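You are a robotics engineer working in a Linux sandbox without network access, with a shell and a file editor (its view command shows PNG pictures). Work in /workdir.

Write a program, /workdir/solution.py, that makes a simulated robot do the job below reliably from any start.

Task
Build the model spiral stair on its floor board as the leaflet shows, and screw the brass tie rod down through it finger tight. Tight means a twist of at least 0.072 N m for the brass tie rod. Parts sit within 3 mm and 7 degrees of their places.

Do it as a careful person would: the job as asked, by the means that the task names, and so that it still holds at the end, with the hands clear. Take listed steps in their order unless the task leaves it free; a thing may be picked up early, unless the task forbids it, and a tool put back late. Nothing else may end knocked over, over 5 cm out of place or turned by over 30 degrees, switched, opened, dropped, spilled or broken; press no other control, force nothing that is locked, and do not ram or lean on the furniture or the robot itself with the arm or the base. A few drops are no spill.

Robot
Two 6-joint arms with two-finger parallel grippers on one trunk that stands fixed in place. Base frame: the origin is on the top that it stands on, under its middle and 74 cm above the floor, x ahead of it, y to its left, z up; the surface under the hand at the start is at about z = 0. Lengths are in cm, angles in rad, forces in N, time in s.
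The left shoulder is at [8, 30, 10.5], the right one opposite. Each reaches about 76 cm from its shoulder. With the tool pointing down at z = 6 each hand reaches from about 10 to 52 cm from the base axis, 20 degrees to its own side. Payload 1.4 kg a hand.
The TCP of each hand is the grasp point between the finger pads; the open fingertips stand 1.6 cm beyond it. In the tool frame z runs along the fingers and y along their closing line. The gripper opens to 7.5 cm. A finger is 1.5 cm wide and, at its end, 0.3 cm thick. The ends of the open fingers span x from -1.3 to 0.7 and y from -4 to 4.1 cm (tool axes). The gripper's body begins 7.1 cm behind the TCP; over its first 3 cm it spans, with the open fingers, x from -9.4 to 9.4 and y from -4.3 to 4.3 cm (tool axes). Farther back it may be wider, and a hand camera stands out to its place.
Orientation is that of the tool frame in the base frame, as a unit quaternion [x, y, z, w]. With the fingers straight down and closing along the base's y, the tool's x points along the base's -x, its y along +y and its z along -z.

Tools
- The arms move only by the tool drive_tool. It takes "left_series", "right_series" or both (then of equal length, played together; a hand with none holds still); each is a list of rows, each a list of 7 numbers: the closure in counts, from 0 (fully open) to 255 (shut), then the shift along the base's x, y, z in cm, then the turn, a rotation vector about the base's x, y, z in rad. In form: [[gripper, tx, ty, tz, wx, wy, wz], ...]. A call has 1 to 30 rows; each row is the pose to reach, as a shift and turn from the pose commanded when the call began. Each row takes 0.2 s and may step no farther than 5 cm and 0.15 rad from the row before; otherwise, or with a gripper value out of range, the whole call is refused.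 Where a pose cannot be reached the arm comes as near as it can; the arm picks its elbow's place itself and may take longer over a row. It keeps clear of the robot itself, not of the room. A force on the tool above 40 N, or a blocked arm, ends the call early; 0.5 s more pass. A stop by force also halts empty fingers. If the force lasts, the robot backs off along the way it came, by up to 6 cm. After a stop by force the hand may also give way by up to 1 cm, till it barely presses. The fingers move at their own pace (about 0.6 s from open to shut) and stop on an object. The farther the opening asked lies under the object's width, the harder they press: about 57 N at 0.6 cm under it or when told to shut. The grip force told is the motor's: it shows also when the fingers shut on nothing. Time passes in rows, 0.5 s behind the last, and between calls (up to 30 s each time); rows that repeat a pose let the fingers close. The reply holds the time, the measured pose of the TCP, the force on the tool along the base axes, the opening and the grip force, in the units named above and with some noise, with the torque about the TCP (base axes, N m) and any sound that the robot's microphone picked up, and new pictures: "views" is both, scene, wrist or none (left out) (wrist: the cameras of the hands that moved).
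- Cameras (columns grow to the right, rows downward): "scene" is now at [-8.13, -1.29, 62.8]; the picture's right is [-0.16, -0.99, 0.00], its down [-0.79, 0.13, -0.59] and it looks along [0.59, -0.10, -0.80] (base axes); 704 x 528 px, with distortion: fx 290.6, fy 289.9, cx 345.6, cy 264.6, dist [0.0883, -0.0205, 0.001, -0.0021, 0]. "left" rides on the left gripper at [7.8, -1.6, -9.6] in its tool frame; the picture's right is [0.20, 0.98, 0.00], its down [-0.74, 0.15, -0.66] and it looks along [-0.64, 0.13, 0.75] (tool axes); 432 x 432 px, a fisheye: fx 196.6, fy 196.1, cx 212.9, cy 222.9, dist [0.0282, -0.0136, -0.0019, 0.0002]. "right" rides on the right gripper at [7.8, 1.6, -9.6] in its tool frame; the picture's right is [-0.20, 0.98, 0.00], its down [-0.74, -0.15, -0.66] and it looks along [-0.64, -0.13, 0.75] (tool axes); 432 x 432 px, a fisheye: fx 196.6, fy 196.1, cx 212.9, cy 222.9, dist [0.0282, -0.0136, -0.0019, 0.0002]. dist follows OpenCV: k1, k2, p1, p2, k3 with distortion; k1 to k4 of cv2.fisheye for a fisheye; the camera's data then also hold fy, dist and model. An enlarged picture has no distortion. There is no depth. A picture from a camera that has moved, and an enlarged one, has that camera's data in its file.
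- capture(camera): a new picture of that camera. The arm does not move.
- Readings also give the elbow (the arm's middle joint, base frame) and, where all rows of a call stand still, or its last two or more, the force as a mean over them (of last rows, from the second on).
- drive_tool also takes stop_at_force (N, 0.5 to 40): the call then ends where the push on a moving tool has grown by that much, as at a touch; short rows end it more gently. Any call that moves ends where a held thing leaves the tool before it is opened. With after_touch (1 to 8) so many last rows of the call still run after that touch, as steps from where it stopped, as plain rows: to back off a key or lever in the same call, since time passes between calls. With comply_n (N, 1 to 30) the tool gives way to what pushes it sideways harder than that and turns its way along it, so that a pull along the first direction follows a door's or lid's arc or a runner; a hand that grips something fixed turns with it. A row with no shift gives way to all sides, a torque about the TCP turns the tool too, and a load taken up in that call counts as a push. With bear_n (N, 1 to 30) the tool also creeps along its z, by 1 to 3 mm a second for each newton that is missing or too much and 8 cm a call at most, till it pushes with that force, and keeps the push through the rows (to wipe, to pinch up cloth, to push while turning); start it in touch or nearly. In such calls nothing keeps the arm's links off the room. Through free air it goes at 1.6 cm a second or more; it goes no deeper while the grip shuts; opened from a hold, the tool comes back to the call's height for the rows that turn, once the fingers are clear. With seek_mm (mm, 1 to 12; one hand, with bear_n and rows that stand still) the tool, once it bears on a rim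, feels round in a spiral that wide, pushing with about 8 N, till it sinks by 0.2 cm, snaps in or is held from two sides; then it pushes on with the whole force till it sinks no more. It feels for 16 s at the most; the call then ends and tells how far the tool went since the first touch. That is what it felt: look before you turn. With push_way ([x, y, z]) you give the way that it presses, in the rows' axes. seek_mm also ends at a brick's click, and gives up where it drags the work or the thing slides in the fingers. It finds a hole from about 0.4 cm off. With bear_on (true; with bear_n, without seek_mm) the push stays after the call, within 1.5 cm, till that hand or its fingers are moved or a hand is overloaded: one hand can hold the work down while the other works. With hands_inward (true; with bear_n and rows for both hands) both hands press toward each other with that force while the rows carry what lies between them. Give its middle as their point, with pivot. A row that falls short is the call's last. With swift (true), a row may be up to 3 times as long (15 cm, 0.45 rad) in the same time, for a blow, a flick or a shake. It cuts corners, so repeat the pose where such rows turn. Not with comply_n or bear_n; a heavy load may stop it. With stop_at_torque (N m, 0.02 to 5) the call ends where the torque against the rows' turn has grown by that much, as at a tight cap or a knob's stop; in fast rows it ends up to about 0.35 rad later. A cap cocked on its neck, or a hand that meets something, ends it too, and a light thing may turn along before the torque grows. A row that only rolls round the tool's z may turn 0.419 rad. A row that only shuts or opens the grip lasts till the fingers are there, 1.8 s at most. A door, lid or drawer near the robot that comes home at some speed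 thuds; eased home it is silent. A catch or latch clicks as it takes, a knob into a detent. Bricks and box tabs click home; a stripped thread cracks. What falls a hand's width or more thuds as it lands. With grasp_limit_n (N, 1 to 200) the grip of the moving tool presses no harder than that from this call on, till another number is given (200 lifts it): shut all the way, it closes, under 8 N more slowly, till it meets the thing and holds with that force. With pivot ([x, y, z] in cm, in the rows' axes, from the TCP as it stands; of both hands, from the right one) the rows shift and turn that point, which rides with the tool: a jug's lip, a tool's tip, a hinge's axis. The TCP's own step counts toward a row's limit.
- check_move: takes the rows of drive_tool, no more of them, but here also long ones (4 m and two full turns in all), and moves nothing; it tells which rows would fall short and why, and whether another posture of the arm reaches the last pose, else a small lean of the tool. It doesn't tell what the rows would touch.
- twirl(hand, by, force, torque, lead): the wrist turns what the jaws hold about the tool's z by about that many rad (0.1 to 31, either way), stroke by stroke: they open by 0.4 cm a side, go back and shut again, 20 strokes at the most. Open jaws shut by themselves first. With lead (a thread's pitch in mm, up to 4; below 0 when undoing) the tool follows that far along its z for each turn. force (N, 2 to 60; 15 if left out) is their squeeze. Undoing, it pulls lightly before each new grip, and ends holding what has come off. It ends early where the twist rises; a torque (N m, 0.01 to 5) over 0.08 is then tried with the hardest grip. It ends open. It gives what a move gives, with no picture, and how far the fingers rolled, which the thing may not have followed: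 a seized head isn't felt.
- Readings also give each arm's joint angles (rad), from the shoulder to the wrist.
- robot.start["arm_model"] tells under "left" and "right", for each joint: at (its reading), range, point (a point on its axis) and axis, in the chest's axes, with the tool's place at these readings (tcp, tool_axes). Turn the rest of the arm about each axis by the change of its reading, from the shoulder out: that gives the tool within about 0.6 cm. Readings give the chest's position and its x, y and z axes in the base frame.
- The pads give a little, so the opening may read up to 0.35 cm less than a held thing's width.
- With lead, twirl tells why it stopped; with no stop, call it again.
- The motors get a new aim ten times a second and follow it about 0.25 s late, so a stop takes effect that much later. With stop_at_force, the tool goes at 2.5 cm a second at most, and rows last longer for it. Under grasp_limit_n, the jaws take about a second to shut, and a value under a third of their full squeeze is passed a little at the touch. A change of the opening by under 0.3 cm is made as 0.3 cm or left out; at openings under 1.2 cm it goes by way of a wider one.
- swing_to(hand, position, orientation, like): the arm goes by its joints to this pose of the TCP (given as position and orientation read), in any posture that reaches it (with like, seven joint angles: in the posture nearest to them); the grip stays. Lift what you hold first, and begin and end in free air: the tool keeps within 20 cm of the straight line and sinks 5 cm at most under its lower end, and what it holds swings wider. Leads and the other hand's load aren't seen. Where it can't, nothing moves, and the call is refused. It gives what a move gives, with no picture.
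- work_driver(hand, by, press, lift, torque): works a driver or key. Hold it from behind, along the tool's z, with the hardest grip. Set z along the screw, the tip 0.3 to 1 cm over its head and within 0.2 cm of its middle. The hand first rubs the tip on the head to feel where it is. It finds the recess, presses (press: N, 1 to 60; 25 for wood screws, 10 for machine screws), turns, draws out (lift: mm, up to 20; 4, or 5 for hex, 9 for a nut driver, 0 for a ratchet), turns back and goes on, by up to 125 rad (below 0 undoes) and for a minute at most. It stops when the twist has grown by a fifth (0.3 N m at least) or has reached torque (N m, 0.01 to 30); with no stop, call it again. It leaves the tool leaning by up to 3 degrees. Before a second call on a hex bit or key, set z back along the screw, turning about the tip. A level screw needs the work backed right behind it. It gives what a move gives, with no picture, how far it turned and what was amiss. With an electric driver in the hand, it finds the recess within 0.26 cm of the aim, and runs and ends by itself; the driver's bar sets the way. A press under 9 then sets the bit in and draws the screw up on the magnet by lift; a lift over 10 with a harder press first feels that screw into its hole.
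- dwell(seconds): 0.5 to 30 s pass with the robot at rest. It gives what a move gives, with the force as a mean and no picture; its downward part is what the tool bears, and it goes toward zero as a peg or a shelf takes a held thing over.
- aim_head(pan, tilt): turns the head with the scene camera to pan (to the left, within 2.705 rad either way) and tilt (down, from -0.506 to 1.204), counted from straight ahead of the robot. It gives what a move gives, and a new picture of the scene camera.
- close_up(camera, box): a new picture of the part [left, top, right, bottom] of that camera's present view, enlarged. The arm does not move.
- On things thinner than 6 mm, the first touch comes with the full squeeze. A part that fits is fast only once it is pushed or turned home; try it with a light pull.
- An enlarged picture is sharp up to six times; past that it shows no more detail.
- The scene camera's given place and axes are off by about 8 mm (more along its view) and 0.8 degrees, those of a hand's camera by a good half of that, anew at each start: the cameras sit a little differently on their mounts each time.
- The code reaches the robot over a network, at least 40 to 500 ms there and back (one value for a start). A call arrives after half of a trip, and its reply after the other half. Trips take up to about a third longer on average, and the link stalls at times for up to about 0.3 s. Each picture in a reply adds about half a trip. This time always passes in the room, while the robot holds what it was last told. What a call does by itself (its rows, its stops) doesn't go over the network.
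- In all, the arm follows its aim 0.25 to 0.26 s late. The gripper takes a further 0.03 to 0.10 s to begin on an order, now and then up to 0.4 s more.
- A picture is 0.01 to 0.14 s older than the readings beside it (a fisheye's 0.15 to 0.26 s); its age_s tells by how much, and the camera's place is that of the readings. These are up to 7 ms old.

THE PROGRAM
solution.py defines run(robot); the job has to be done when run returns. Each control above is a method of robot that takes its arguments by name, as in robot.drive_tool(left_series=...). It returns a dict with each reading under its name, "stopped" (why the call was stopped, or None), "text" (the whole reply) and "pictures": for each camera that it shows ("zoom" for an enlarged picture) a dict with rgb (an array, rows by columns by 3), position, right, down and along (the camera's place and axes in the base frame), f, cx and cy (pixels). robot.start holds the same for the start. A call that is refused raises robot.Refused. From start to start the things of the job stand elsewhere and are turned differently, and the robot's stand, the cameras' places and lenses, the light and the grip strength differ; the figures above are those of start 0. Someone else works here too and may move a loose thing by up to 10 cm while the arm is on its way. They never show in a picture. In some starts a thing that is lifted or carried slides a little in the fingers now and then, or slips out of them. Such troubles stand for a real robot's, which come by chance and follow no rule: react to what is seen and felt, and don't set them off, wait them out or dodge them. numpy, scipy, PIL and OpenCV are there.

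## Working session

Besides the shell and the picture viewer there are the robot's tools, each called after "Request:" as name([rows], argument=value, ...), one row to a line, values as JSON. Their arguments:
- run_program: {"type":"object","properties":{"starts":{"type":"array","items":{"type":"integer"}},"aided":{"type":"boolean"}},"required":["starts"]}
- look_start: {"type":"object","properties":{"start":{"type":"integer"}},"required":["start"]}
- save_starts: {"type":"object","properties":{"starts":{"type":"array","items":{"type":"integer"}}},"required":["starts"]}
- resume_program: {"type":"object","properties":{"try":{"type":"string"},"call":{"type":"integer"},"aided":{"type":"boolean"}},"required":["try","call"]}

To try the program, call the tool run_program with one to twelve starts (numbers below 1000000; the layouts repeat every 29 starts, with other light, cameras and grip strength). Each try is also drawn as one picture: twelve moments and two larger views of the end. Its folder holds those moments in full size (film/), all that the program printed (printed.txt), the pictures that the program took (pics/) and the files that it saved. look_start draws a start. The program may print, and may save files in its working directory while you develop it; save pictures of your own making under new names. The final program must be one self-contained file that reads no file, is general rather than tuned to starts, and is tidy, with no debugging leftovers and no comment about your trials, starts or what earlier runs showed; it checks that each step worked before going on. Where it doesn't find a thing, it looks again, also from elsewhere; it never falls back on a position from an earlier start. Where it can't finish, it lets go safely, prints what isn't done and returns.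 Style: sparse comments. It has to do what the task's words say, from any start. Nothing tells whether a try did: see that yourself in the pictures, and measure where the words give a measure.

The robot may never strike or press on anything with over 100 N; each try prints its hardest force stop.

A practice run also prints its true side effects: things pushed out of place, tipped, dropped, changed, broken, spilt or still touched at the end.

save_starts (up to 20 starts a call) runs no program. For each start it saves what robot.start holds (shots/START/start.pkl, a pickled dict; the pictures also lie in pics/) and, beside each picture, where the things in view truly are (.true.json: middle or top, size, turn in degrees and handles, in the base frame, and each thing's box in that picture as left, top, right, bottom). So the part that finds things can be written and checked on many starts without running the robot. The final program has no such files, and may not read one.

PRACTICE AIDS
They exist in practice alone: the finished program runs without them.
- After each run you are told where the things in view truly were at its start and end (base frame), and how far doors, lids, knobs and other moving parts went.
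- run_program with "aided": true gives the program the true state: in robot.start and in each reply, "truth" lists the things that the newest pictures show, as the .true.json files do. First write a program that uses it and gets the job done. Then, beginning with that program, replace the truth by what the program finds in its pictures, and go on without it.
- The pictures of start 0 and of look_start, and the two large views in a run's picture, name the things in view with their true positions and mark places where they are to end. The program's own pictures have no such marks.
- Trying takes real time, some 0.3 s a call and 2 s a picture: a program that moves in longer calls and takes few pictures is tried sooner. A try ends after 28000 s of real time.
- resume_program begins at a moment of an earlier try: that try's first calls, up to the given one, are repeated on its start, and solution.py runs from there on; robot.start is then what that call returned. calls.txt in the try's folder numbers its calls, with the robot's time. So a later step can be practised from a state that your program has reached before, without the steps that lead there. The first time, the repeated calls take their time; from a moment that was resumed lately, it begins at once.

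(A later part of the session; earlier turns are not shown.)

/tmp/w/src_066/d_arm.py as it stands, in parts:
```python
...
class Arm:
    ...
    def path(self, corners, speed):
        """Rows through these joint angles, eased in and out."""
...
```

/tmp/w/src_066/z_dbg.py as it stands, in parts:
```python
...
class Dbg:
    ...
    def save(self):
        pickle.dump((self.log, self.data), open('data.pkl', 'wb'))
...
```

View /tmp/w/end067.png

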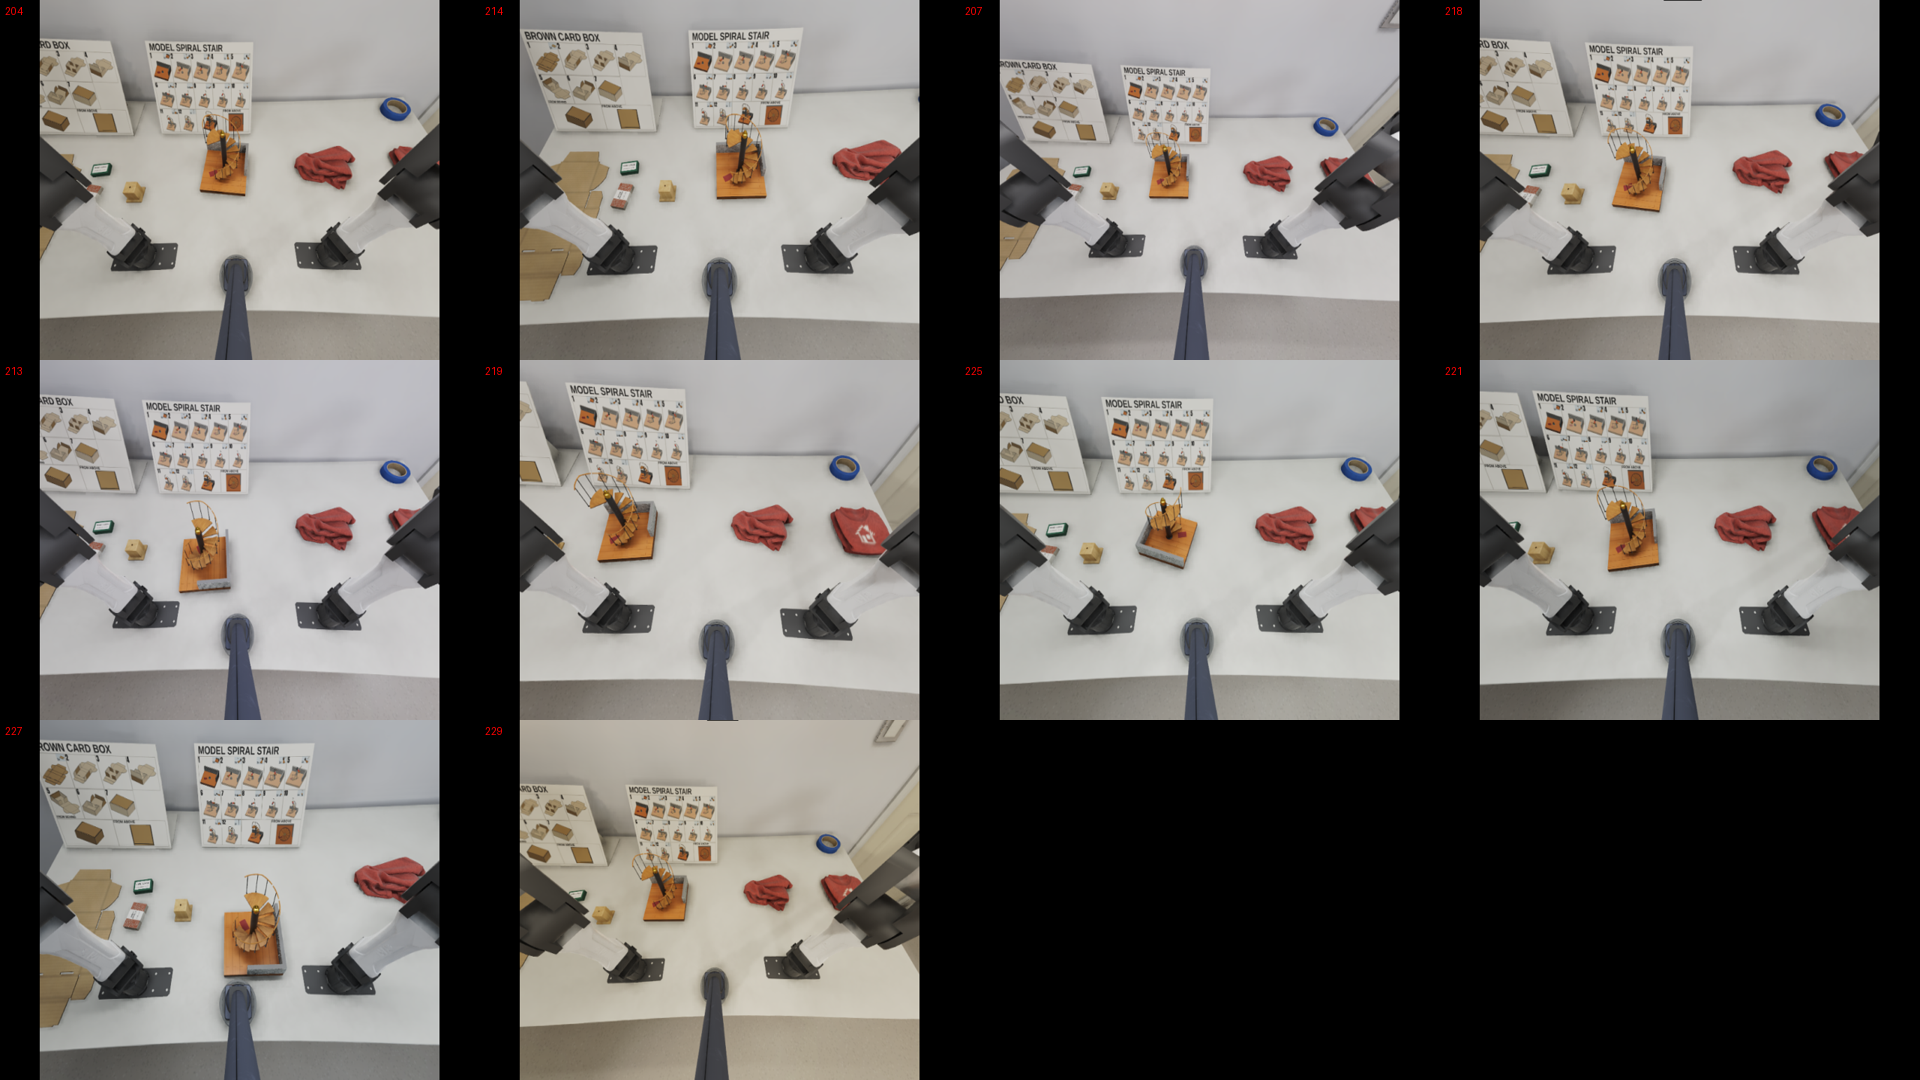

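View /tmp/w/zoom067.png

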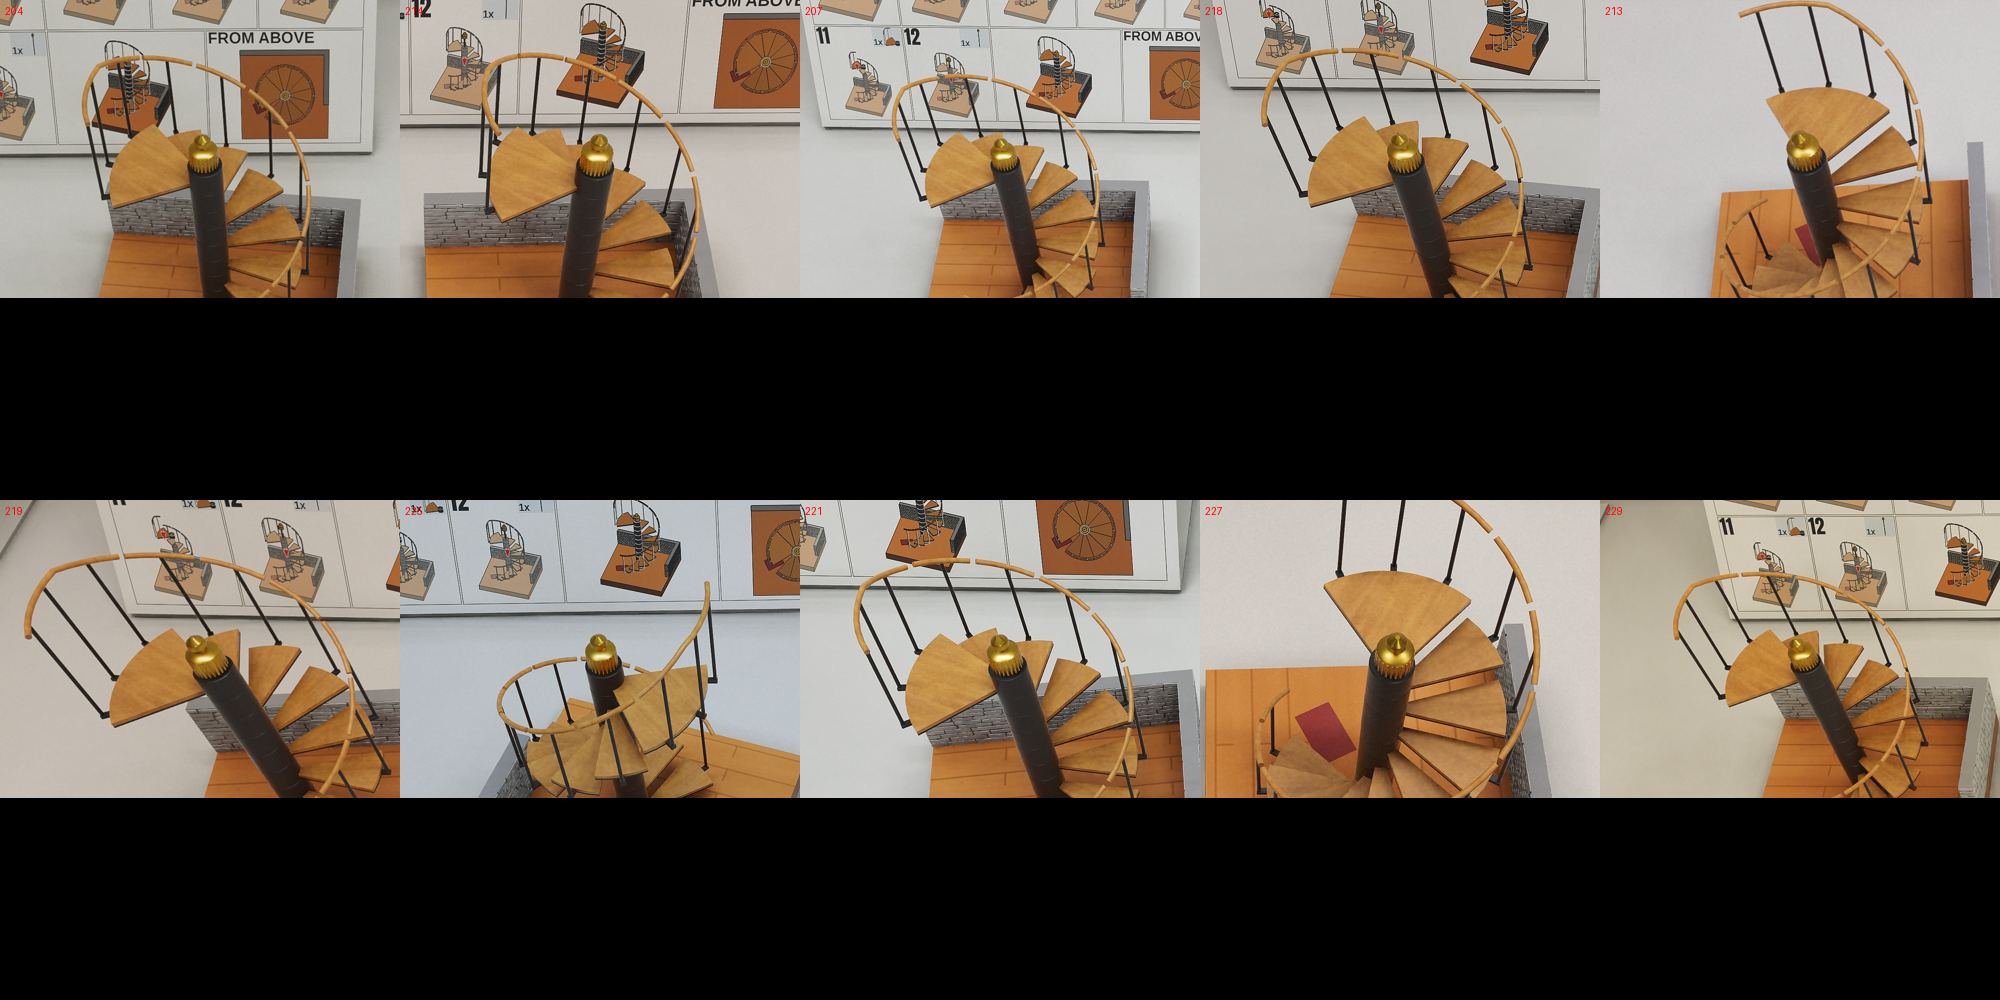

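```bash
cd /workdir; for d in runs/066_start* runs/067_start*; do echo "== $d"; awk 'NF>4' $d/calls.txt | cut -c1-200 | head -20; done; head -30 runs/067_start214/calls.txt; ls runs/067_start214/pics | wc -l; ls runs/067_start214/pics | head -30
```

```text
== runs/066_start203
== runs/066_start211
== runs/067_start204
== runs/067_start207
== runs/067_start213
== runs/067_start214
== runs/067_start218
== runs/067_start219
== runs/067_start221
== runs/067_start225
== runs/067_start227
== runs/067_start229
1 0.1 s capture
2 3.2 s drive_tool
3 4.1 s swing_to
4 5.3 s dwell
5 5.4 s capture
6 5.7 s close_up
7 10.5 s drive_tool
8 10.7 s capture
9 11.8 s drive_tool
10 12.7 s swing_to
11 13.8 s drive_tool
12 14.9 s dwell
13 15.1 s capture
14 15.4 s close_up
15 20.1 s drive_tool
16 21.4 s aim_head
17 21.7 s capture
18 22.1 s close_up
19 22.5 s close_up
20 23.1 s close_up
21 23.4 s close_up
22 23.7 s close_up
23 23.9 s close_up
24 24.2 s close_up
25 24.4 s close_up
26 24.7 s close_up
27 35.6 s check_move
28 41.3 s drive_tool
29 41.4 s capture
30 41.9 s close_up
610
000_left.json
000_left.png
000_right.json
000_right.png
000_scene.json
000_scene.png
001_left.json
001_left.png
006_left.json
006_left.png
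007_zoom.json
007_zoom.png
010_right.json
010_right.png
015_right.json
015_right.png
016_zoom.json
016_zoom.png
019_scene.json
019_scene.png
020_scene.json
020_scene.png
021_zoom.json
021_zoom.png
022_zoom.json
022_zoom.png
023_zoom.json
023_zoom.png
024_zoom.json
024_zoom.png
```

```bash
cd /workdir; grep -v '#D$' src/f_3stack.py | sed -n 1,420p
```

```text
# ---------------------------------------------------------------- stacking

HOPELESS = 30.0


def approach(level):
    """A part's last poses over its seat, kept off the rail of the tread below."""
    return [pose(None, [0, 1.5, max(3.0, 9.5 - seat(level)[2, 3])]), pose(None, [0, 0.5, 1.9]), np.eye(4)]


class Stacker(Mover):
    def lifting(self, grasps, T, things, leeway=0):
        """The effort of lifting a part from T, for each arm and grasp."""
        return np.array([lift_effort(arm, self.world.room(arm, things), T, grasps, leeway) for arm in self.arms])

    def seating(self, level):
        world, grasps = self.world, GRASPS[kind_at(level)]
        stages = [world.board.T @ seat(level) @ T for T in approach(level)[::-1]]
        costs = []
        for arm in self.arms:
            room = world.room(arm, world.fixed(level))
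            local = apply(inv(stages[0]), room.balls[:, :3])
            room.balls = room.balls[(local[:, 2] + room.balls[:, 3] > 0) & (np.linalg.norm(local, axis=1) > 2)]
            costs.append(np.where(by_rail(grasps.poses), np.inf, grasps.cost + effort(arm, room, stages, grasps.poses)))
        return np.array(costs)

    def choose(self):
        """The next move as arm, part, grasp and the place on the table to take it to (None: to its seat)."""
        world = self.world
        level, parts = len(world.stack), [p for p in world.parts if not p.fallen]
        levels = range(level, TREADS + 1)
        seats = {k: self.seating(k) for k in levels}
        for part in world.parts:
            urgent = all(p.kind is not kind_at(level) for p in parts)
            move = part.fallen and self.righting(part, seats[level if part.kind is TREAD else TREADS], 1 if urgent else 0.5)
            if move:
                return move
        now = [self.lifting(GRASPS[p.kind].poses, p.T, world.things(p)) + 3 * p.failures for p in parts]
        later = [{k: self.lifting(GRASPS[p.kind].poses, p.T, world.fixed(k)) for k in (3, 6, 9) if k > level} for p in parts]
        cost, pressing = np.full((len(parts), len(levels)), 1e4), set()
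        for (i, p), k in itertools.product(enumerate(parts), levels):
            if p.kind is kind_at(k):
                lift = now[i] if k == level else later[i][3 * math.ceil(k / 3)]
                cost[i, k - level] = min((lift + seats[k]).min(), HOPELESS * (1 + np.isinf(lift).all() * (1 + (k == level))))
                if cost[i, k - level] >= HOPELESS and lift.min() > now[i].min() + 3:
                    pressing.add((k, i))
        cost[:, 0] -= 200
        order = {level + k: i for i, k in zip(*linear_sum_assignment(cost))}
        for k, i in pressing.intersection(order.items()):
            move = self.restage(parts[i], GRASPS[parts[i].kind], now[i], seats[k])
            if move:
                return move
        i = order.get(level)
        if i is None or parts[i].kind is not kind_at(level):
            raise Halted(f'no {kind_at(level).name} is to be seen')
        total = now[i] + seats[level]
        if total.min() < HOPELESS:
            a, g = np.unravel_index(total.argmin(), total.shape)
            return self.arms[a], parts[i], GRASPS[parts[i].kind].poses[g], None
        move = self.restage(parts[i], GRASPS[parts[i].kind], now[i], seats[level])
        if move is None:
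            for arm in self.arms:
                arm.barred, arm.caution = [], arm.caution * 0.5
            raise Halted(f'the {parts[i].kind.name} is out of reach')
        return move

    def righting(self, part, seating, leeway):
        """A move that puts a fallen part back on its feet, or None."""
        grasps = fallen_grasps(part.kind, part.T)
        if len(grasps.cost) == 0:
            return None
        lift = self.lifting(grasps.poses, part.T, self.world.things(part), leeway)
        return self.restage(part, grasps, lift, seating)

    def bare_places(self, foot, others, own=None):
        """Random poses on the table at which these points find it bare, or taken only by the thing that is to go there."""
        world = self.world
        for arm in self.arms:
            self.park(arm)
        view, hiding = world.scene(), world.arm_bodies()
        bare = (np.ptp(view.rgb, axis=2) < 28) & (view.rgb.mean(2) > 110)
        taken = np.vstack([t.balls for t in others])[:, :2]
        for x, y, turn in self.rng.uniform([10, world.area[0, 1] + 8, -np.pi], [world.back - 4, world.area[1, 1] - 8, np.pi], (3000, 3)):
            T = pose(rz(turn), [x, y, 0])
            points = apply(T, foot)
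            free = view.sample(view.project(points), bare * 1.0) > 0.9
            if own:
                free |= cdist(points[:, :2], own.balls[:, :2]).min(1) < 1.5
            if free.all() and cdist(points[:, :2], taken).min() > 2 and world.shown(view, hiding, T[None, :3, 3])[0] == 1:
                yield T

    def restage(self, part, grasps, lift, seating):
        """A move to a bare place on the table from which the part can be seated, or None."""
        world, kind = self.world, part.kind
        if np.isinf(lift).all():
            return None
        lift = lift + grasps.cost - (lift + grasps.cost).min()
        easiest = [g for g in np.argsort(lift.min(0))[:100] if lift[:, g].min() < HOPELESS]
        seatable = np.isfinite(seating).any(0)
        others = [t for t in world.parts if t is not part] + world.fixed(TREADS)
        foot, best = kind.balls[kind.balls[:, 2] < 1, :3], (np.inf, None)
        for tried, T in enumerate(self.bare_places(np.vstack([ring(2.5, 0, 8), ring(4.5, 0, 14), 1.3 * foot, foot]), others, part)):
            first = lift[:, easiest] + self.lifting(grasps.puts[easiest], T, others)
            if 0.5 * first.min() < best[0]:
                second = self.lifting(GRASPS[kind].poses[seatable], T, others) + seating[:, seatable]
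                cost = 0.5 * first.min() + second.min(initial=2 * HOPELESS + 0.2 * np.linalg.norm(T[:2, 3] - [26, 0]))
                if cost < best[0]:
                    a, g = np.unravel_index(first.argmin(), first.shape)
                    best = cost, (self.arms[a], part, grasps.poses[easiest[g]], T)
            if tried > (150 if best[0] < HOPELESS else 500):
                break
        return best[1]

    def pick(self, arm, part, grasp, spot):
        """Lifts a part, unless it is no longer as it was planned for."""
        world, kind, planned, height = self.world, part.kind, part.T, hover(grasp)
        self.acquaint(arm)
        self.move(arm, raised(part.T, height) @ grasp, part.T @ grasp)
        if part not in world.glance(arm, part.T[:2, 3], target=part) and not (world.upset and world.sight_fallen(arm, part)):
            world.parts.remove(part)
            arm.barred.append(arm.joints)
            raise Halted(f'a {kind.name} is gone')
        if part.kind is not kind or np.linalg.norm(between(planned, part.T) * [1, 1, 1, 8, 8, 8]) > 2 - part.fallen:
            return
        if np.isinf(lift_effort(arm, world.room(arm, world.things(part)), part.T, grasp[None], part.fallen)[0]):
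            return
        arm.check(arm.solve(part.T[None] @ grasp), 0.7)
        arm.line(raised(part.T, 2.5) @ grasp)
        L = inv(arm.tool) @ part.T
        views = [arm.look(), arm.look(apply(L, HUB_BOX), 1.6)]
        others = [arm.body()] + [(t.kind.solids, inv(arm.tool) @ t.T) for t in world.things(part) if t.distance(part) < 22]
        L, share = self.track(kind, L, views, others, 0.6)
        shift, turn = np.linalg.norm(between(arm.tool @ L, part.T).reshape(2, 3), axis=1)
        if share < 0.65 or shift > 1.2 or turn > 0.07 + 0.1 * part.fallen:
            part.failures += 1
            arm.barred.append(arm.solve(part.T @ grasp))
            arm.line(raised(arm.tool, height - 2.5))
            return
        arm.anchor(L, part.T)
        arm.line(raised(part.T, 0.2) @ grasp, 0.7)
        if np.abs(arm.settle(part.T @ grasp, near=(0.1, 0.1, 0.08), angle=0.03) * [1, 1, 1.5, 4, 4, 4]).max() > 0.35:
            arm.barred.append(arm.solve(part.T @ grasp))
            arm.line(raised(arm.tool, height))
            return
        if by_rail(grasp) and not part.fallen:
            turn = squaring(kind, grasp)
            part.T, grasp = part.T @ turn, inv(turn) @ grasp
        L = inv(arm.tool) @ part.T
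        arm.grip(0)
        if abs(arm.gap - (0.2 if by_rail(grasp) else 1.95)) > 0.45:
            part.failures += 1
            raise Halted('the grasp missed')
        world.parts.remove(part)
        L[1, 3] = inv(grasp)[1, 3]
        world.held = Hold(arm, part, L, spot)
        arm.line(raised(arm.tool, height))
        self.in_hand()

    def track(self, kind, L, views, others, reach):
        """Fits a part near a pose in the tool's frame; if that fits badly, from poses slid along the fingers, too."""
        best = L, 0.0
        for attempt in range(14):
            T = L
            if attempt:
                turn = rot([0, self.rng.normal() * 0.012 * attempt, 0])
                T = pose(turn, self.rng.normal(size=3) * [1, 0.2, 1] * 0.035 * attempt) @ L
            if attempt or reach > 0.3:
                T = fit(kind.solids, T, views[:1], others, max(reach, 0.6))[0]
            T, share, _ = fit(kind.solids, T, views, others, 0.2)
            if share > best[1] + 0.06:
                best = T, share
            if best[1] > 0.78 - 0.015 * attempt:
                break
        return best

    def in_hand(self):
        hold = self.world.held
        arm, kind, L = hold.arm, hold.kind, hold.L
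        views = [arm.look(), arm.look(apply(L, HUB_BOX), 1.4)]
        T, share = self.track(kind, L, views, [arm.body()], 0.4)
        if share < 0.55 or hold.lost:
            raise Halted(f'the {kind.name} is not in the fingers as it should be')
        hold.L = T
        return T

    def local_seat(self, B, views, others):
        """The next seat, from the topmost part rather than from the board as a whole."""
        world, level = self.world, len(self.world.stack)
        if level == 0:
            foot = fit(BOARD.solids[-4:], B, views, others + [(BOARD.solids[:-4], B)], 0.15, sigma=[0.05] * 3 + [1e-4] * 3)[0]
            return foot @ seat(0)
        below = [(BOARD.solids, B)] + [(TREAD.solids, B @ T) for T in world.stack[:-1]]
        top = inv(B) @ fit(TREAD.solids, B @ world.stack[-1], views, others + below, 0.15, sigma=(0.1, 0.1, 0.1, 0.003, 0.003, 0.05))[0]
        twist = heading(inv(seat(level - 1)) @ world.stack[-1]) + np.clip(heading(inv(world.stack[-1]) @ top), -0.015, 0.015)
        return B @ pose(None, top[:3, 3] - seat(level - 1)[:3, 3]) @ seat(level) @ pose(rz(twist - np.clip(twist, -0.02, 0.02)))

    def sight(self, arm, kind, L, reach=0.25):
        """The held part and its seat, both in the tool's frame."""
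        world, level = self.world, len(self.world.stack)
        stair = world.stair_model()
        B = inv(arm.tool) @ world.board.T
        below = apply(B @ seat(level), block([-1.2, 1.2], [-1.2, 1.2], [-1.3, 0]))
        views = [arm.look(), arm.look(np.vstack([apply(L, HUB_BOX), below]))]
        L, held = self.track(kind, L, views, [arm.body(), (stair, B)], 0.25)
        others = [arm.body(), (kind.solids, L)]
        B, share = self.fit_stair(arm, views, others, reach)
        S = self.local_seat(B, views, others)
        if min(held, share) < 0.5:
            raise Halted(f'the {kind.name} or its seat is not to be seen')
        arm.anchor(B, world.board.T)
        if world.held:
            world.held.L = L
        return L, S

    def poise(self, L, target, aside):
        """Brings the held part to where lowering it leads onto the spigot, or that far aside of it."""
        arm, kind = self.world.held.arm, self.world.held.kind
        for _ in range(5):
            poised = nudge(raised(target, SPIGOT - 0.05), np.r_[aside, 0, 0, 0] - 0.35 * arm.dip(L)[1])
            if np.linalg.norm(between(arm.tool @ L, poised)[:3]) > 0.6:
                arm.line(raised(poised, 0.1) @ inv(L), 1.2)
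            arm.settle(poised, L, (0.05, 0.05, 0.13))
            L, S = self.sight(arm, kind, L)
            target = arm.tool @ S
            miss = between(target, arm.tool @ L)
            miss += arm.dip(L)[1] * (miss[2] - SPIGOT + 0.05) - np.r_[aside, 0, 0, 0]
            if np.linalg.norm(miss[:2]) < 0.08 and np.abs(miss[3:]).max() < 0.035:
                break
        return L, target, np.linalg.norm(miss[:2]) < 0.2 and np.abs(miss[3:]).max() < 0.06

    def descend(self, L, target):
        """Lowers the held part while it stays on its line, pressing harder where friction holds it up."""
        arm = self.world.held.arm
        miss, press = between(target, arm.tool @ L), 0.0
        for _ in range(6):
            arm.lower(L, min(miss[2], 0.6) + press)
            before, miss = miss, between(target, arm.tool @ L)
            if miss[2] < 0.1 or np.linalg.norm(miss[:2]) > 0.3:
                break
            if before[2] - miss[2] < 0.04:
                if press > 0.9 or miss[2] > SPIGOT - 0.09:
                    break
                press += 0.5
        if press:
            arm.send([arm.joints])

    def mate(self, L, target):
        """Works the held part down onto the spigot."""
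        arm, kind = self.world.held.arm, self.world.held.kind
        # The camera judges depth less well than width, so further tries go along its line of sight.
        along = unit(arm.tool[:3, :3] @ (L[:3, 3] - arm.camera.eye) * [1, 1, 0])
        for shift in (0, -0.07, 0.07, 0, -0.14, 0.14):
            L, target, ready = self.poise(L, target, shift * along)
            if not ready:
                continue
            self.descend(L, target)
            L, S = self.sight(arm, kind, L)
            target, height = arm.tool @ S, (inv(S) @ L)[2, 3]
            if height < 0.22:
                return L
            arm.lower(L, height - SPIGOT - 0.3)
        raise Halted(f'the {kind.name} will not go onto its seat')

    def release(self, arm, kind, L):
        """Lets go of a part on its seat; gives its pose and the seat's, and whether it sits."""
        arm.grip(OPEN)
        self.world.held = None
        for _ in range(2):
            L, S = self.sight(arm, kind, L)
            miss = between(np.eye(4), inv(S) @ L)
            if miss[2] < 0.2 and np.linalg.norm(miss[:3]) < 0.45 and np.abs(miss[3:5]).max() < 0.05 and abs(miss[5]) < 0.1:
                return L, S, True
            self.link.call('dwell', seconds=1.5)
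        return L, S, False

    def place(self):
        world, level, hold = self.world, len(self.world.stack), self.world.held
        arm, kind, L = hold.arm, hold.kind, hold.L
        over, beside, _ = approach(level)
        self.move(arm, world.board.T @ seat(level) @ over @ inv(L))
        L, S = self.sight(arm, kind, L, 1.0)
        target = arm.tool @ S
        arm.line(target @ beside @ inv(L), 1.2)
        for _ in range(3):
            L, S, sits = self.release(arm, kind, self.mate(L, target))
            if sits:
                break
            target = arm.tool @ S
            arm.grip(0)
            if not 1.5 < arm.gap < 2.4:
                raise Halted(f'the {kind.name} does not sit')
            world.held = hold
            arm.lower(L, -SPIGOT - 0.2)
            L, S = self.sight(arm, kind, L)
        else:
            raise Halted(f'the {kind.name} does not sit')
        twist = wrap(heading(inv(seat(level)) @ inv(world.board.T) @ arm.tool @ L))
        world.stack.append(seat(level) @ pose(rz(twist)))
        self.back_off(arm, 1.0)

    def set_down(self):
        """Stands the held part on its spot or, if that keeps failing, puts it back as it was."""
        world, hold = self.world, self.world.held
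        arm, part, height = hold.arm, hold.thing, hover(inv(hold.L))
        T = part.T
        if hold.spot is not None and hold.failures < 3:
            T = hold.spot @ setting(part.kind, inv(hold.L))[0] if part.fallen else hold.spot
        self.move(arm, raised(T, height) @ inv(hold.L), T @ inv(hold.L))
        with contextlib.suppress(Halted):
            self.in_hand()
        arm.line(raised(T, 1.0) @ inv(hold.L))
        arm.line(raised(T, -0.2) @ inv(hold.L), 0.4)
        arm.grip(OPEN)
        world.held = None
        part.T = upright(T)
        world.parts.append(part)
        arm.line(raised(arm.tool, height))
        if part not in world.glance(arm, T[:2, 3], target=part):
            raise Halted(f'the {part.kind.name} does not stand where it was put')

    def step(self):
        arm, part, grasp, spot = self.choose()
        self.pick(arm, part, grasp, spot)
```

```bash
cd /workdir; python3 - <<'E'
import glob,os
for d in sorted(glob.glob('runs/066_start*')+glob.glob('runs/067_start*')):
    fs=sorted(glob.glob(d+'/pics/*.png'),key=lambda p:int(os.path.basename(p).split('_')[0]))
    s=''.join({'scene':'S','left':'l','right':'r','zoom':'.'}[os.path.basename(f).split('_')[1][:-4]] for f in fs)
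    print(d[-3:],s.count('S'),s); print()
E
```

```text
203 5 Slrll.rr.SS.........lll.l.l.l.l.l.l.ll.l.l.l.l.l.rrr.r.r.r.r.r.r.ll.l.l.l.l.l.rr.r.r.r.r.r.ll.l.l.l.l.l.l.rr.r.r.r.r.r.r.r.rr.r.r.r.r.r.r.rr.r.r.r.r.r.r.Sll.l.l.lrr.r.r.r.r.r.r.r.r.r...r..r...r...r...r................r.r.r.r.r.r.r.r.r.r.r.r.r.r.r.r.r.r.r.r.r.r.r.r.S....

211 5 Slrll.rr.SS.........lll.l.l.l.l.l.ll.l.l.l.l.l.rrr.r.r.r.r.r.rr.r.r.r.r.r.rr.r.r.r.r.r.Srr.r.r.rrr.r.r.r.r.r.rr.r.r.r.r.r.r.ll.l.l.l.l.l.ll.l.l.l.l.l.rr.r.r.r.r.r.r.r.r.r...r..r...r...r...r...r..................r.r.r.r.r.r.r.r.r.r.r.r.r.r.r.r.r.r.r.r.r.r.r.S....

204 5 Slrll.rr.SS.........lll.l.l.l.l.l.l.ll.l.l.l.l.l.ll.l.l.l.l.l.l.l.l.ll.l.l.l.l.l.l.ll.l.l.l.l.l.l.ll.l.l.l.l.l.ll.l.l.l.l.l.l.ll.l.l.l.l.l.ll.l.l.l.l.l.Srrr.r.r.rll.l.l.l.l.l.l.l.l.l...l..l...l...l...l...l...l..................l.l.l.l.l.l.l.l.l.l.l.l.l.l.l.l.l.l.l.l.l.l.S.....

207 5 Slrll.rr.SS.........lll.l.l.l.l.l.l.rrr.r.r.r.r.r.r.ll.l.l.l.l.l.ll.l.l.l.l.l.ll.l.l.l.l.l.l.ll.l.l.l.l.l.l.l.ll.l.l.l.l.l.ll.l.l.l.l.l.ll.l.l.l.l.l.l.Srr.r.r.rll.l.l.l.l.l.l.l.l...l..l...l...l...l...l................l.l.l.l.l.l.l.l.l.l.l.l.l.l.l.l.l.l.l.l.S....

213 5 Slrll.rr.SS.........llll.l.l.l.l.l.l.ll.l.l.l.l.l.ll.l.l.l.l.l.l.ll.l.l.l.l.l.l.l.ll.l.l.l.l.l.l.ll.l.l.l.l.l.r.rr.r.r.r.r.r.rr.r.r.r.r.r.r.ll.l.l.l.l.l.Srr.r.r.rll.l.l.l.l.l.l.l.l.l...l..l...l...l...l...l..................l.l.l.l.l.l.l.l.l.l.l.l.l.l.l.l.l.l.l.S....

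214 8 Slrll.rr.SS.........r.rr.r.r.r.r.r.r.rr.r.r.r.r.r.rr.r.r.r.r.r.r.r.rr.rr.r.r.r.r.r.Srr.r.r.rrr.r.r.r.r.r.l.ll.l.l.l.l.l.rr.r.r.r.r.r.ll.l.l.l.l.l.l.l.rr.rr.rr.rr.rr.rr.r.r.r.r.r.r.Srr.Srr.Srr.r.r.rrr.r.r.r.r.r.r.r.r...r..r...r...r...r...r...r................r.r.r.r.r.r.r.r.r.r.r.r.r.r.r.r.r.r.r.r.r.S....

218 11 Slrll.rr.SS.........l.llll.l.l.l.l.l.ll.l.l.l.l.l.ll.l.l.l.l.l.l.l.rrr.r.r.r.r.r.r.ll.l.l.l.l.l.ll.l.l.l.l.l.ll.l.l.l.l.l.l.SSSSSSll.l.l.lll.l.l.l.l.l.l.ll.l.l.l.l.l.Srr.r.r.rll.l.l.l.l.l.l.l.l...l..l...l...l...l...l..................l.l.l.l.l.l.l.l.l.l.l.l.l.l.l.l.l.l.l.l.l.l.S....

219 5 Slrll.rr.SS...........lllll.l.l.l.l.l.ll.l.l.l.l.l.ll.l.l.l.l.l.l.ll.l.l.l.l.l.l.ll.l.l.l.l.l.l.ll.l.l.l.l.l.ll.l.l.l.l.l.l.l.l.Sll.l.l.lll.l.l.l.l.l.ll.l.l.l.l.l.l.ll.l.l.l.l.l.l.l.l...l..l...l...l...l....................l.l.l.l.l.l.l.l.l.l.l.l.l.l.l.l.l.l.l.l.l.l.l.S......

221 5 Slrll.rr.SS.........l.llll.l.l.l.l.l.l.ll.l.l.l.l.l.l.ll.l.l.l.l.l.l.ll.l.l.l.l.l.lSll.l.l.lll.l.l.l.l.l.l.ll.l.l.l.l.l.l.ll.l.l.l.l.l.l.ll.l.l.l.l.l.ll.l.l.l.l.l.ll.l.l.l.l.l.l.l.l.l...l..l...l...l...l...l...l....................l.l.l.l.l.l.l.l.l.l.l.l.l.l.l.l.l.l.l.l.l.S....

225 7 Slrll.rr.SS.........lll.l.l.l.l.l.l.ll.l.l.l.l.l.l.ll.l.l.l.l.l.ll.l.l.l.l.l.l.ll.l.l.l.l.l.l.ll.l.l.l.l.l.l.ll.l.l.l.l.l.ll.l.l.l.l.l.l.rrr.S...........rr.r.r.r.r.r.Srr.r.r.rll.S...........ll.l.l.l.l.l.l.l.l...l..l...l...l...l...l................l.l.l.l.l.l.l.l.l.l.l.l.l.l.l.l.l.l.l.l.S....

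227 7 Slrll.rr.SS.........lll.l.l.l.l.l.l.r.rr.r.r.r.r.r.r.ll.l.l.l.l.l.l.ll.l.l.l.l.l.l.l.rr.S...........ll.l.l.l.l.l.rr.r.r.r.r.r.r.r.r.rr.S...........r.rr.r.r.r.r.r.r.rr.S...........rr.r.r.r.r.r.lll.l.l.l.l.l.l.rr.r.r.r.r.r.l.l.l...l..l...l...l...l...l...l...l...l....................r.r.r.r.r.r.r.r.r.r.r.r.r.r.r.r.r.r.r.r.r.r.r.r.r.r.r.S....

229 5 Slrll.rr.SS...........l.llll.l.l.l.l.l.l.ll.l.l.l.l.l.l.ll.l.l.l.l.l.ll.l.l.l.l.l.ll.l.l.l.l.l.ll.l.l.l.l.l.ll.l.l.l.l.l.l.Sll.l.l.lll.l.l.l.l.l.l.ll.l.l.l.l.l.l.ll.l.l.l.l.l.l.l.l.l.l.l.l.l.l.l...l..l...l...l...l...l..................l.l.l.l.l.l.l.l.l.l.l.l.l.l.l.l.l.l.l.l.l.l.l.S....
```

```bash
cd /workdir; python3 - <<'E'
from PIL import Image, ImageDraw
for name,S in (('a',[214,227,225]),('b',[221,204,229]),('c',[207,218,213]),):
    W=Image.new('RGB',(1280,1800))
    for i,s in enumerate(S):
        im=Image.open(f'runs/067_start{s}/film.png').convert('RGB').crop((0,0,1280,600))
        ImageDraw.Draw(im).text((5,30),str(s),fill='red')
        W.paste(im,(0,600*i))
    W.save(f'/tmp/w/films067{name}.png')
E
```

```text
(no output)
```

View /tmp/w/films067a.png

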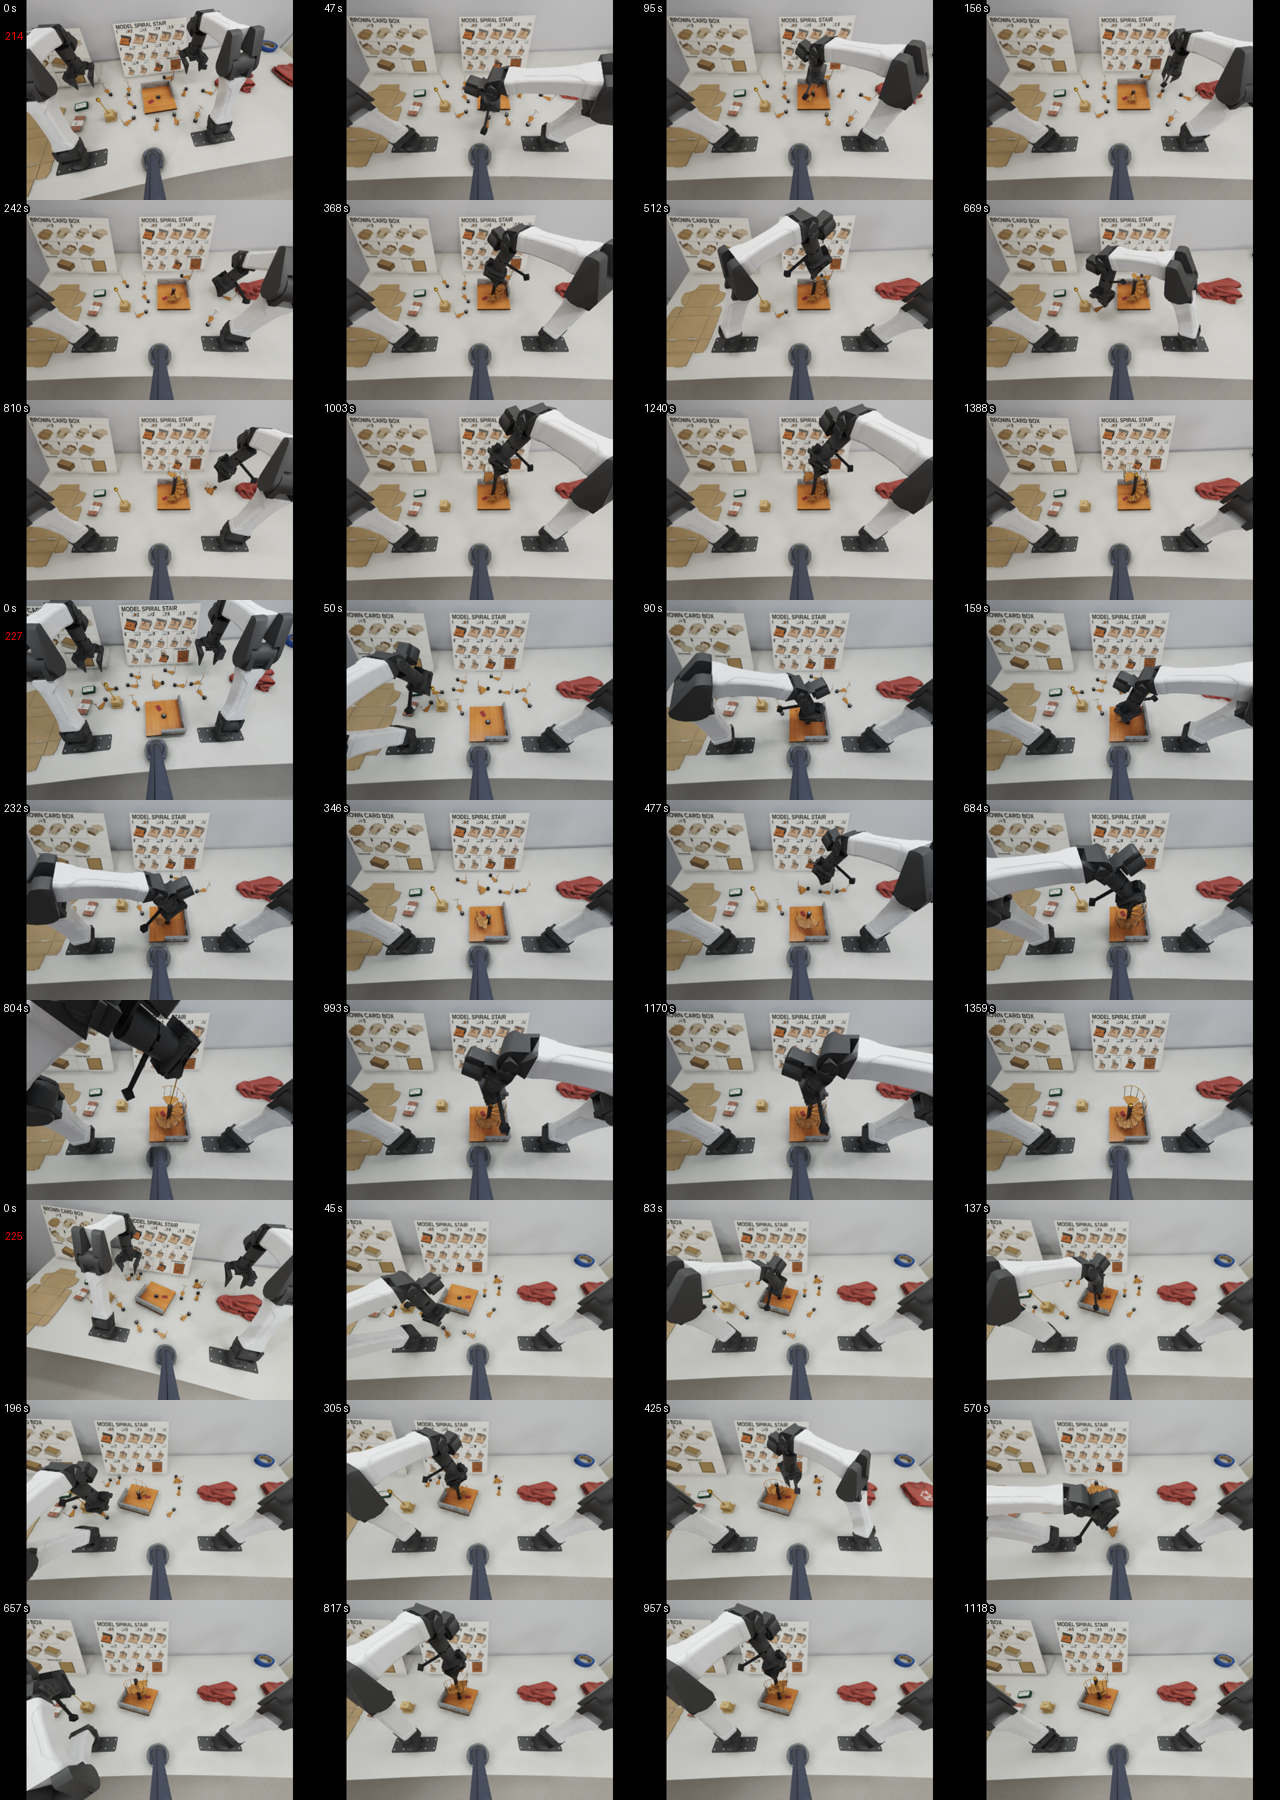

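```bash
cd /workdir; python3 - <<'E'
import glob,os,re
from PIL import Image, ImageDraw
def seq(d):
    fs=sorted(glob.glob(d+'/pics/*.png'),key=lambda p:int(os.path.basename(p).split('_')[0]))
    s=''.join({'scene':'S','left':'l','right':'r','zoom':'.'}[os.path.basename(f).split('_')[1][:-4]] for f in fs)
    return fs,s
rows=[]
for st in (225,227):
    fs,s=seq(f'runs/067_start{st}')
    for m in re.finditer(r'S\.{11}',s):
        i=m.start()
        if i<20: continue
        rows.append((st,fs[i-3:i+1]))
W=Image.new('RGB',(1900,400*len(rows)))
for r,(st,fs) in enumerate(rows):
    x=0
    for f in fs:
        im=Image.open(f).convert('RGB'); im.thumbnail((540,400))
        ImageDraw.Draw(im).text((5,5),f'{st} {os.path.basename(f)}',fill='red')
        W.paste(im,(x,400*r)); x+=im.size[0]
W.save('/tmp/w/setb067.png'); print(rows)
fs,s=seq('runs/067_start214')
i=s.index('rr.rr.rr.rr.rr.rr.')
sel=[f for f,c in zip(fs[i:],s[i:]) if c in 'rS'][:32]
W=Image.new('RGB',(8*250,4*250))
for k,f in enumerate(sel):
    im=Image.open(f).convert('RGB'); im.thumbnail((250,250))
    ImageDraw.Draw(im).text((5,5),os.path.basename(f),fill='red')
    W.paste(im,(250*(k%8),250*(k//8)))
W.save('/tmp/w/rep214.png')
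E
```

```text
[(225, ['runs/067_start225/pics/360_right.png', 'runs/067_start225/pics/363_right.png', 'runs/067_start225/pics/364_zoom.png', 'runs/067_start225/pics/377_scene.png']), (225, ['runs/067_start225/pics/464_left.png', 'runs/067_start225/pics/467_left.png', 'runs/067_start225/pics/468_zoom.png', 'runs/067_start225/pics/478_scene.png']), (227, ['runs/067_start227/pics/240_right.png', 'runs/067_start227/pics/244_right.png', 'runs/067_start227/pics/245_zoom.png', 'runs/067_start227/pics/257_scene.png']), (227, ['runs/067_start227/pics/360_right.png', 'runs/067_start227/pics/364_right.png', 'runs/067_start227/pics/365_zoom.png', 'runs/067_start227/pics/376_scene.png']), (227, ['runs/067_start227/pics/430_right.png', 'runs/067_start227/pics/433_right.png', 'runs/067_start227/pics/434_zoom.png', 'runs/067_start227/pics/444_scene.png'])]
```

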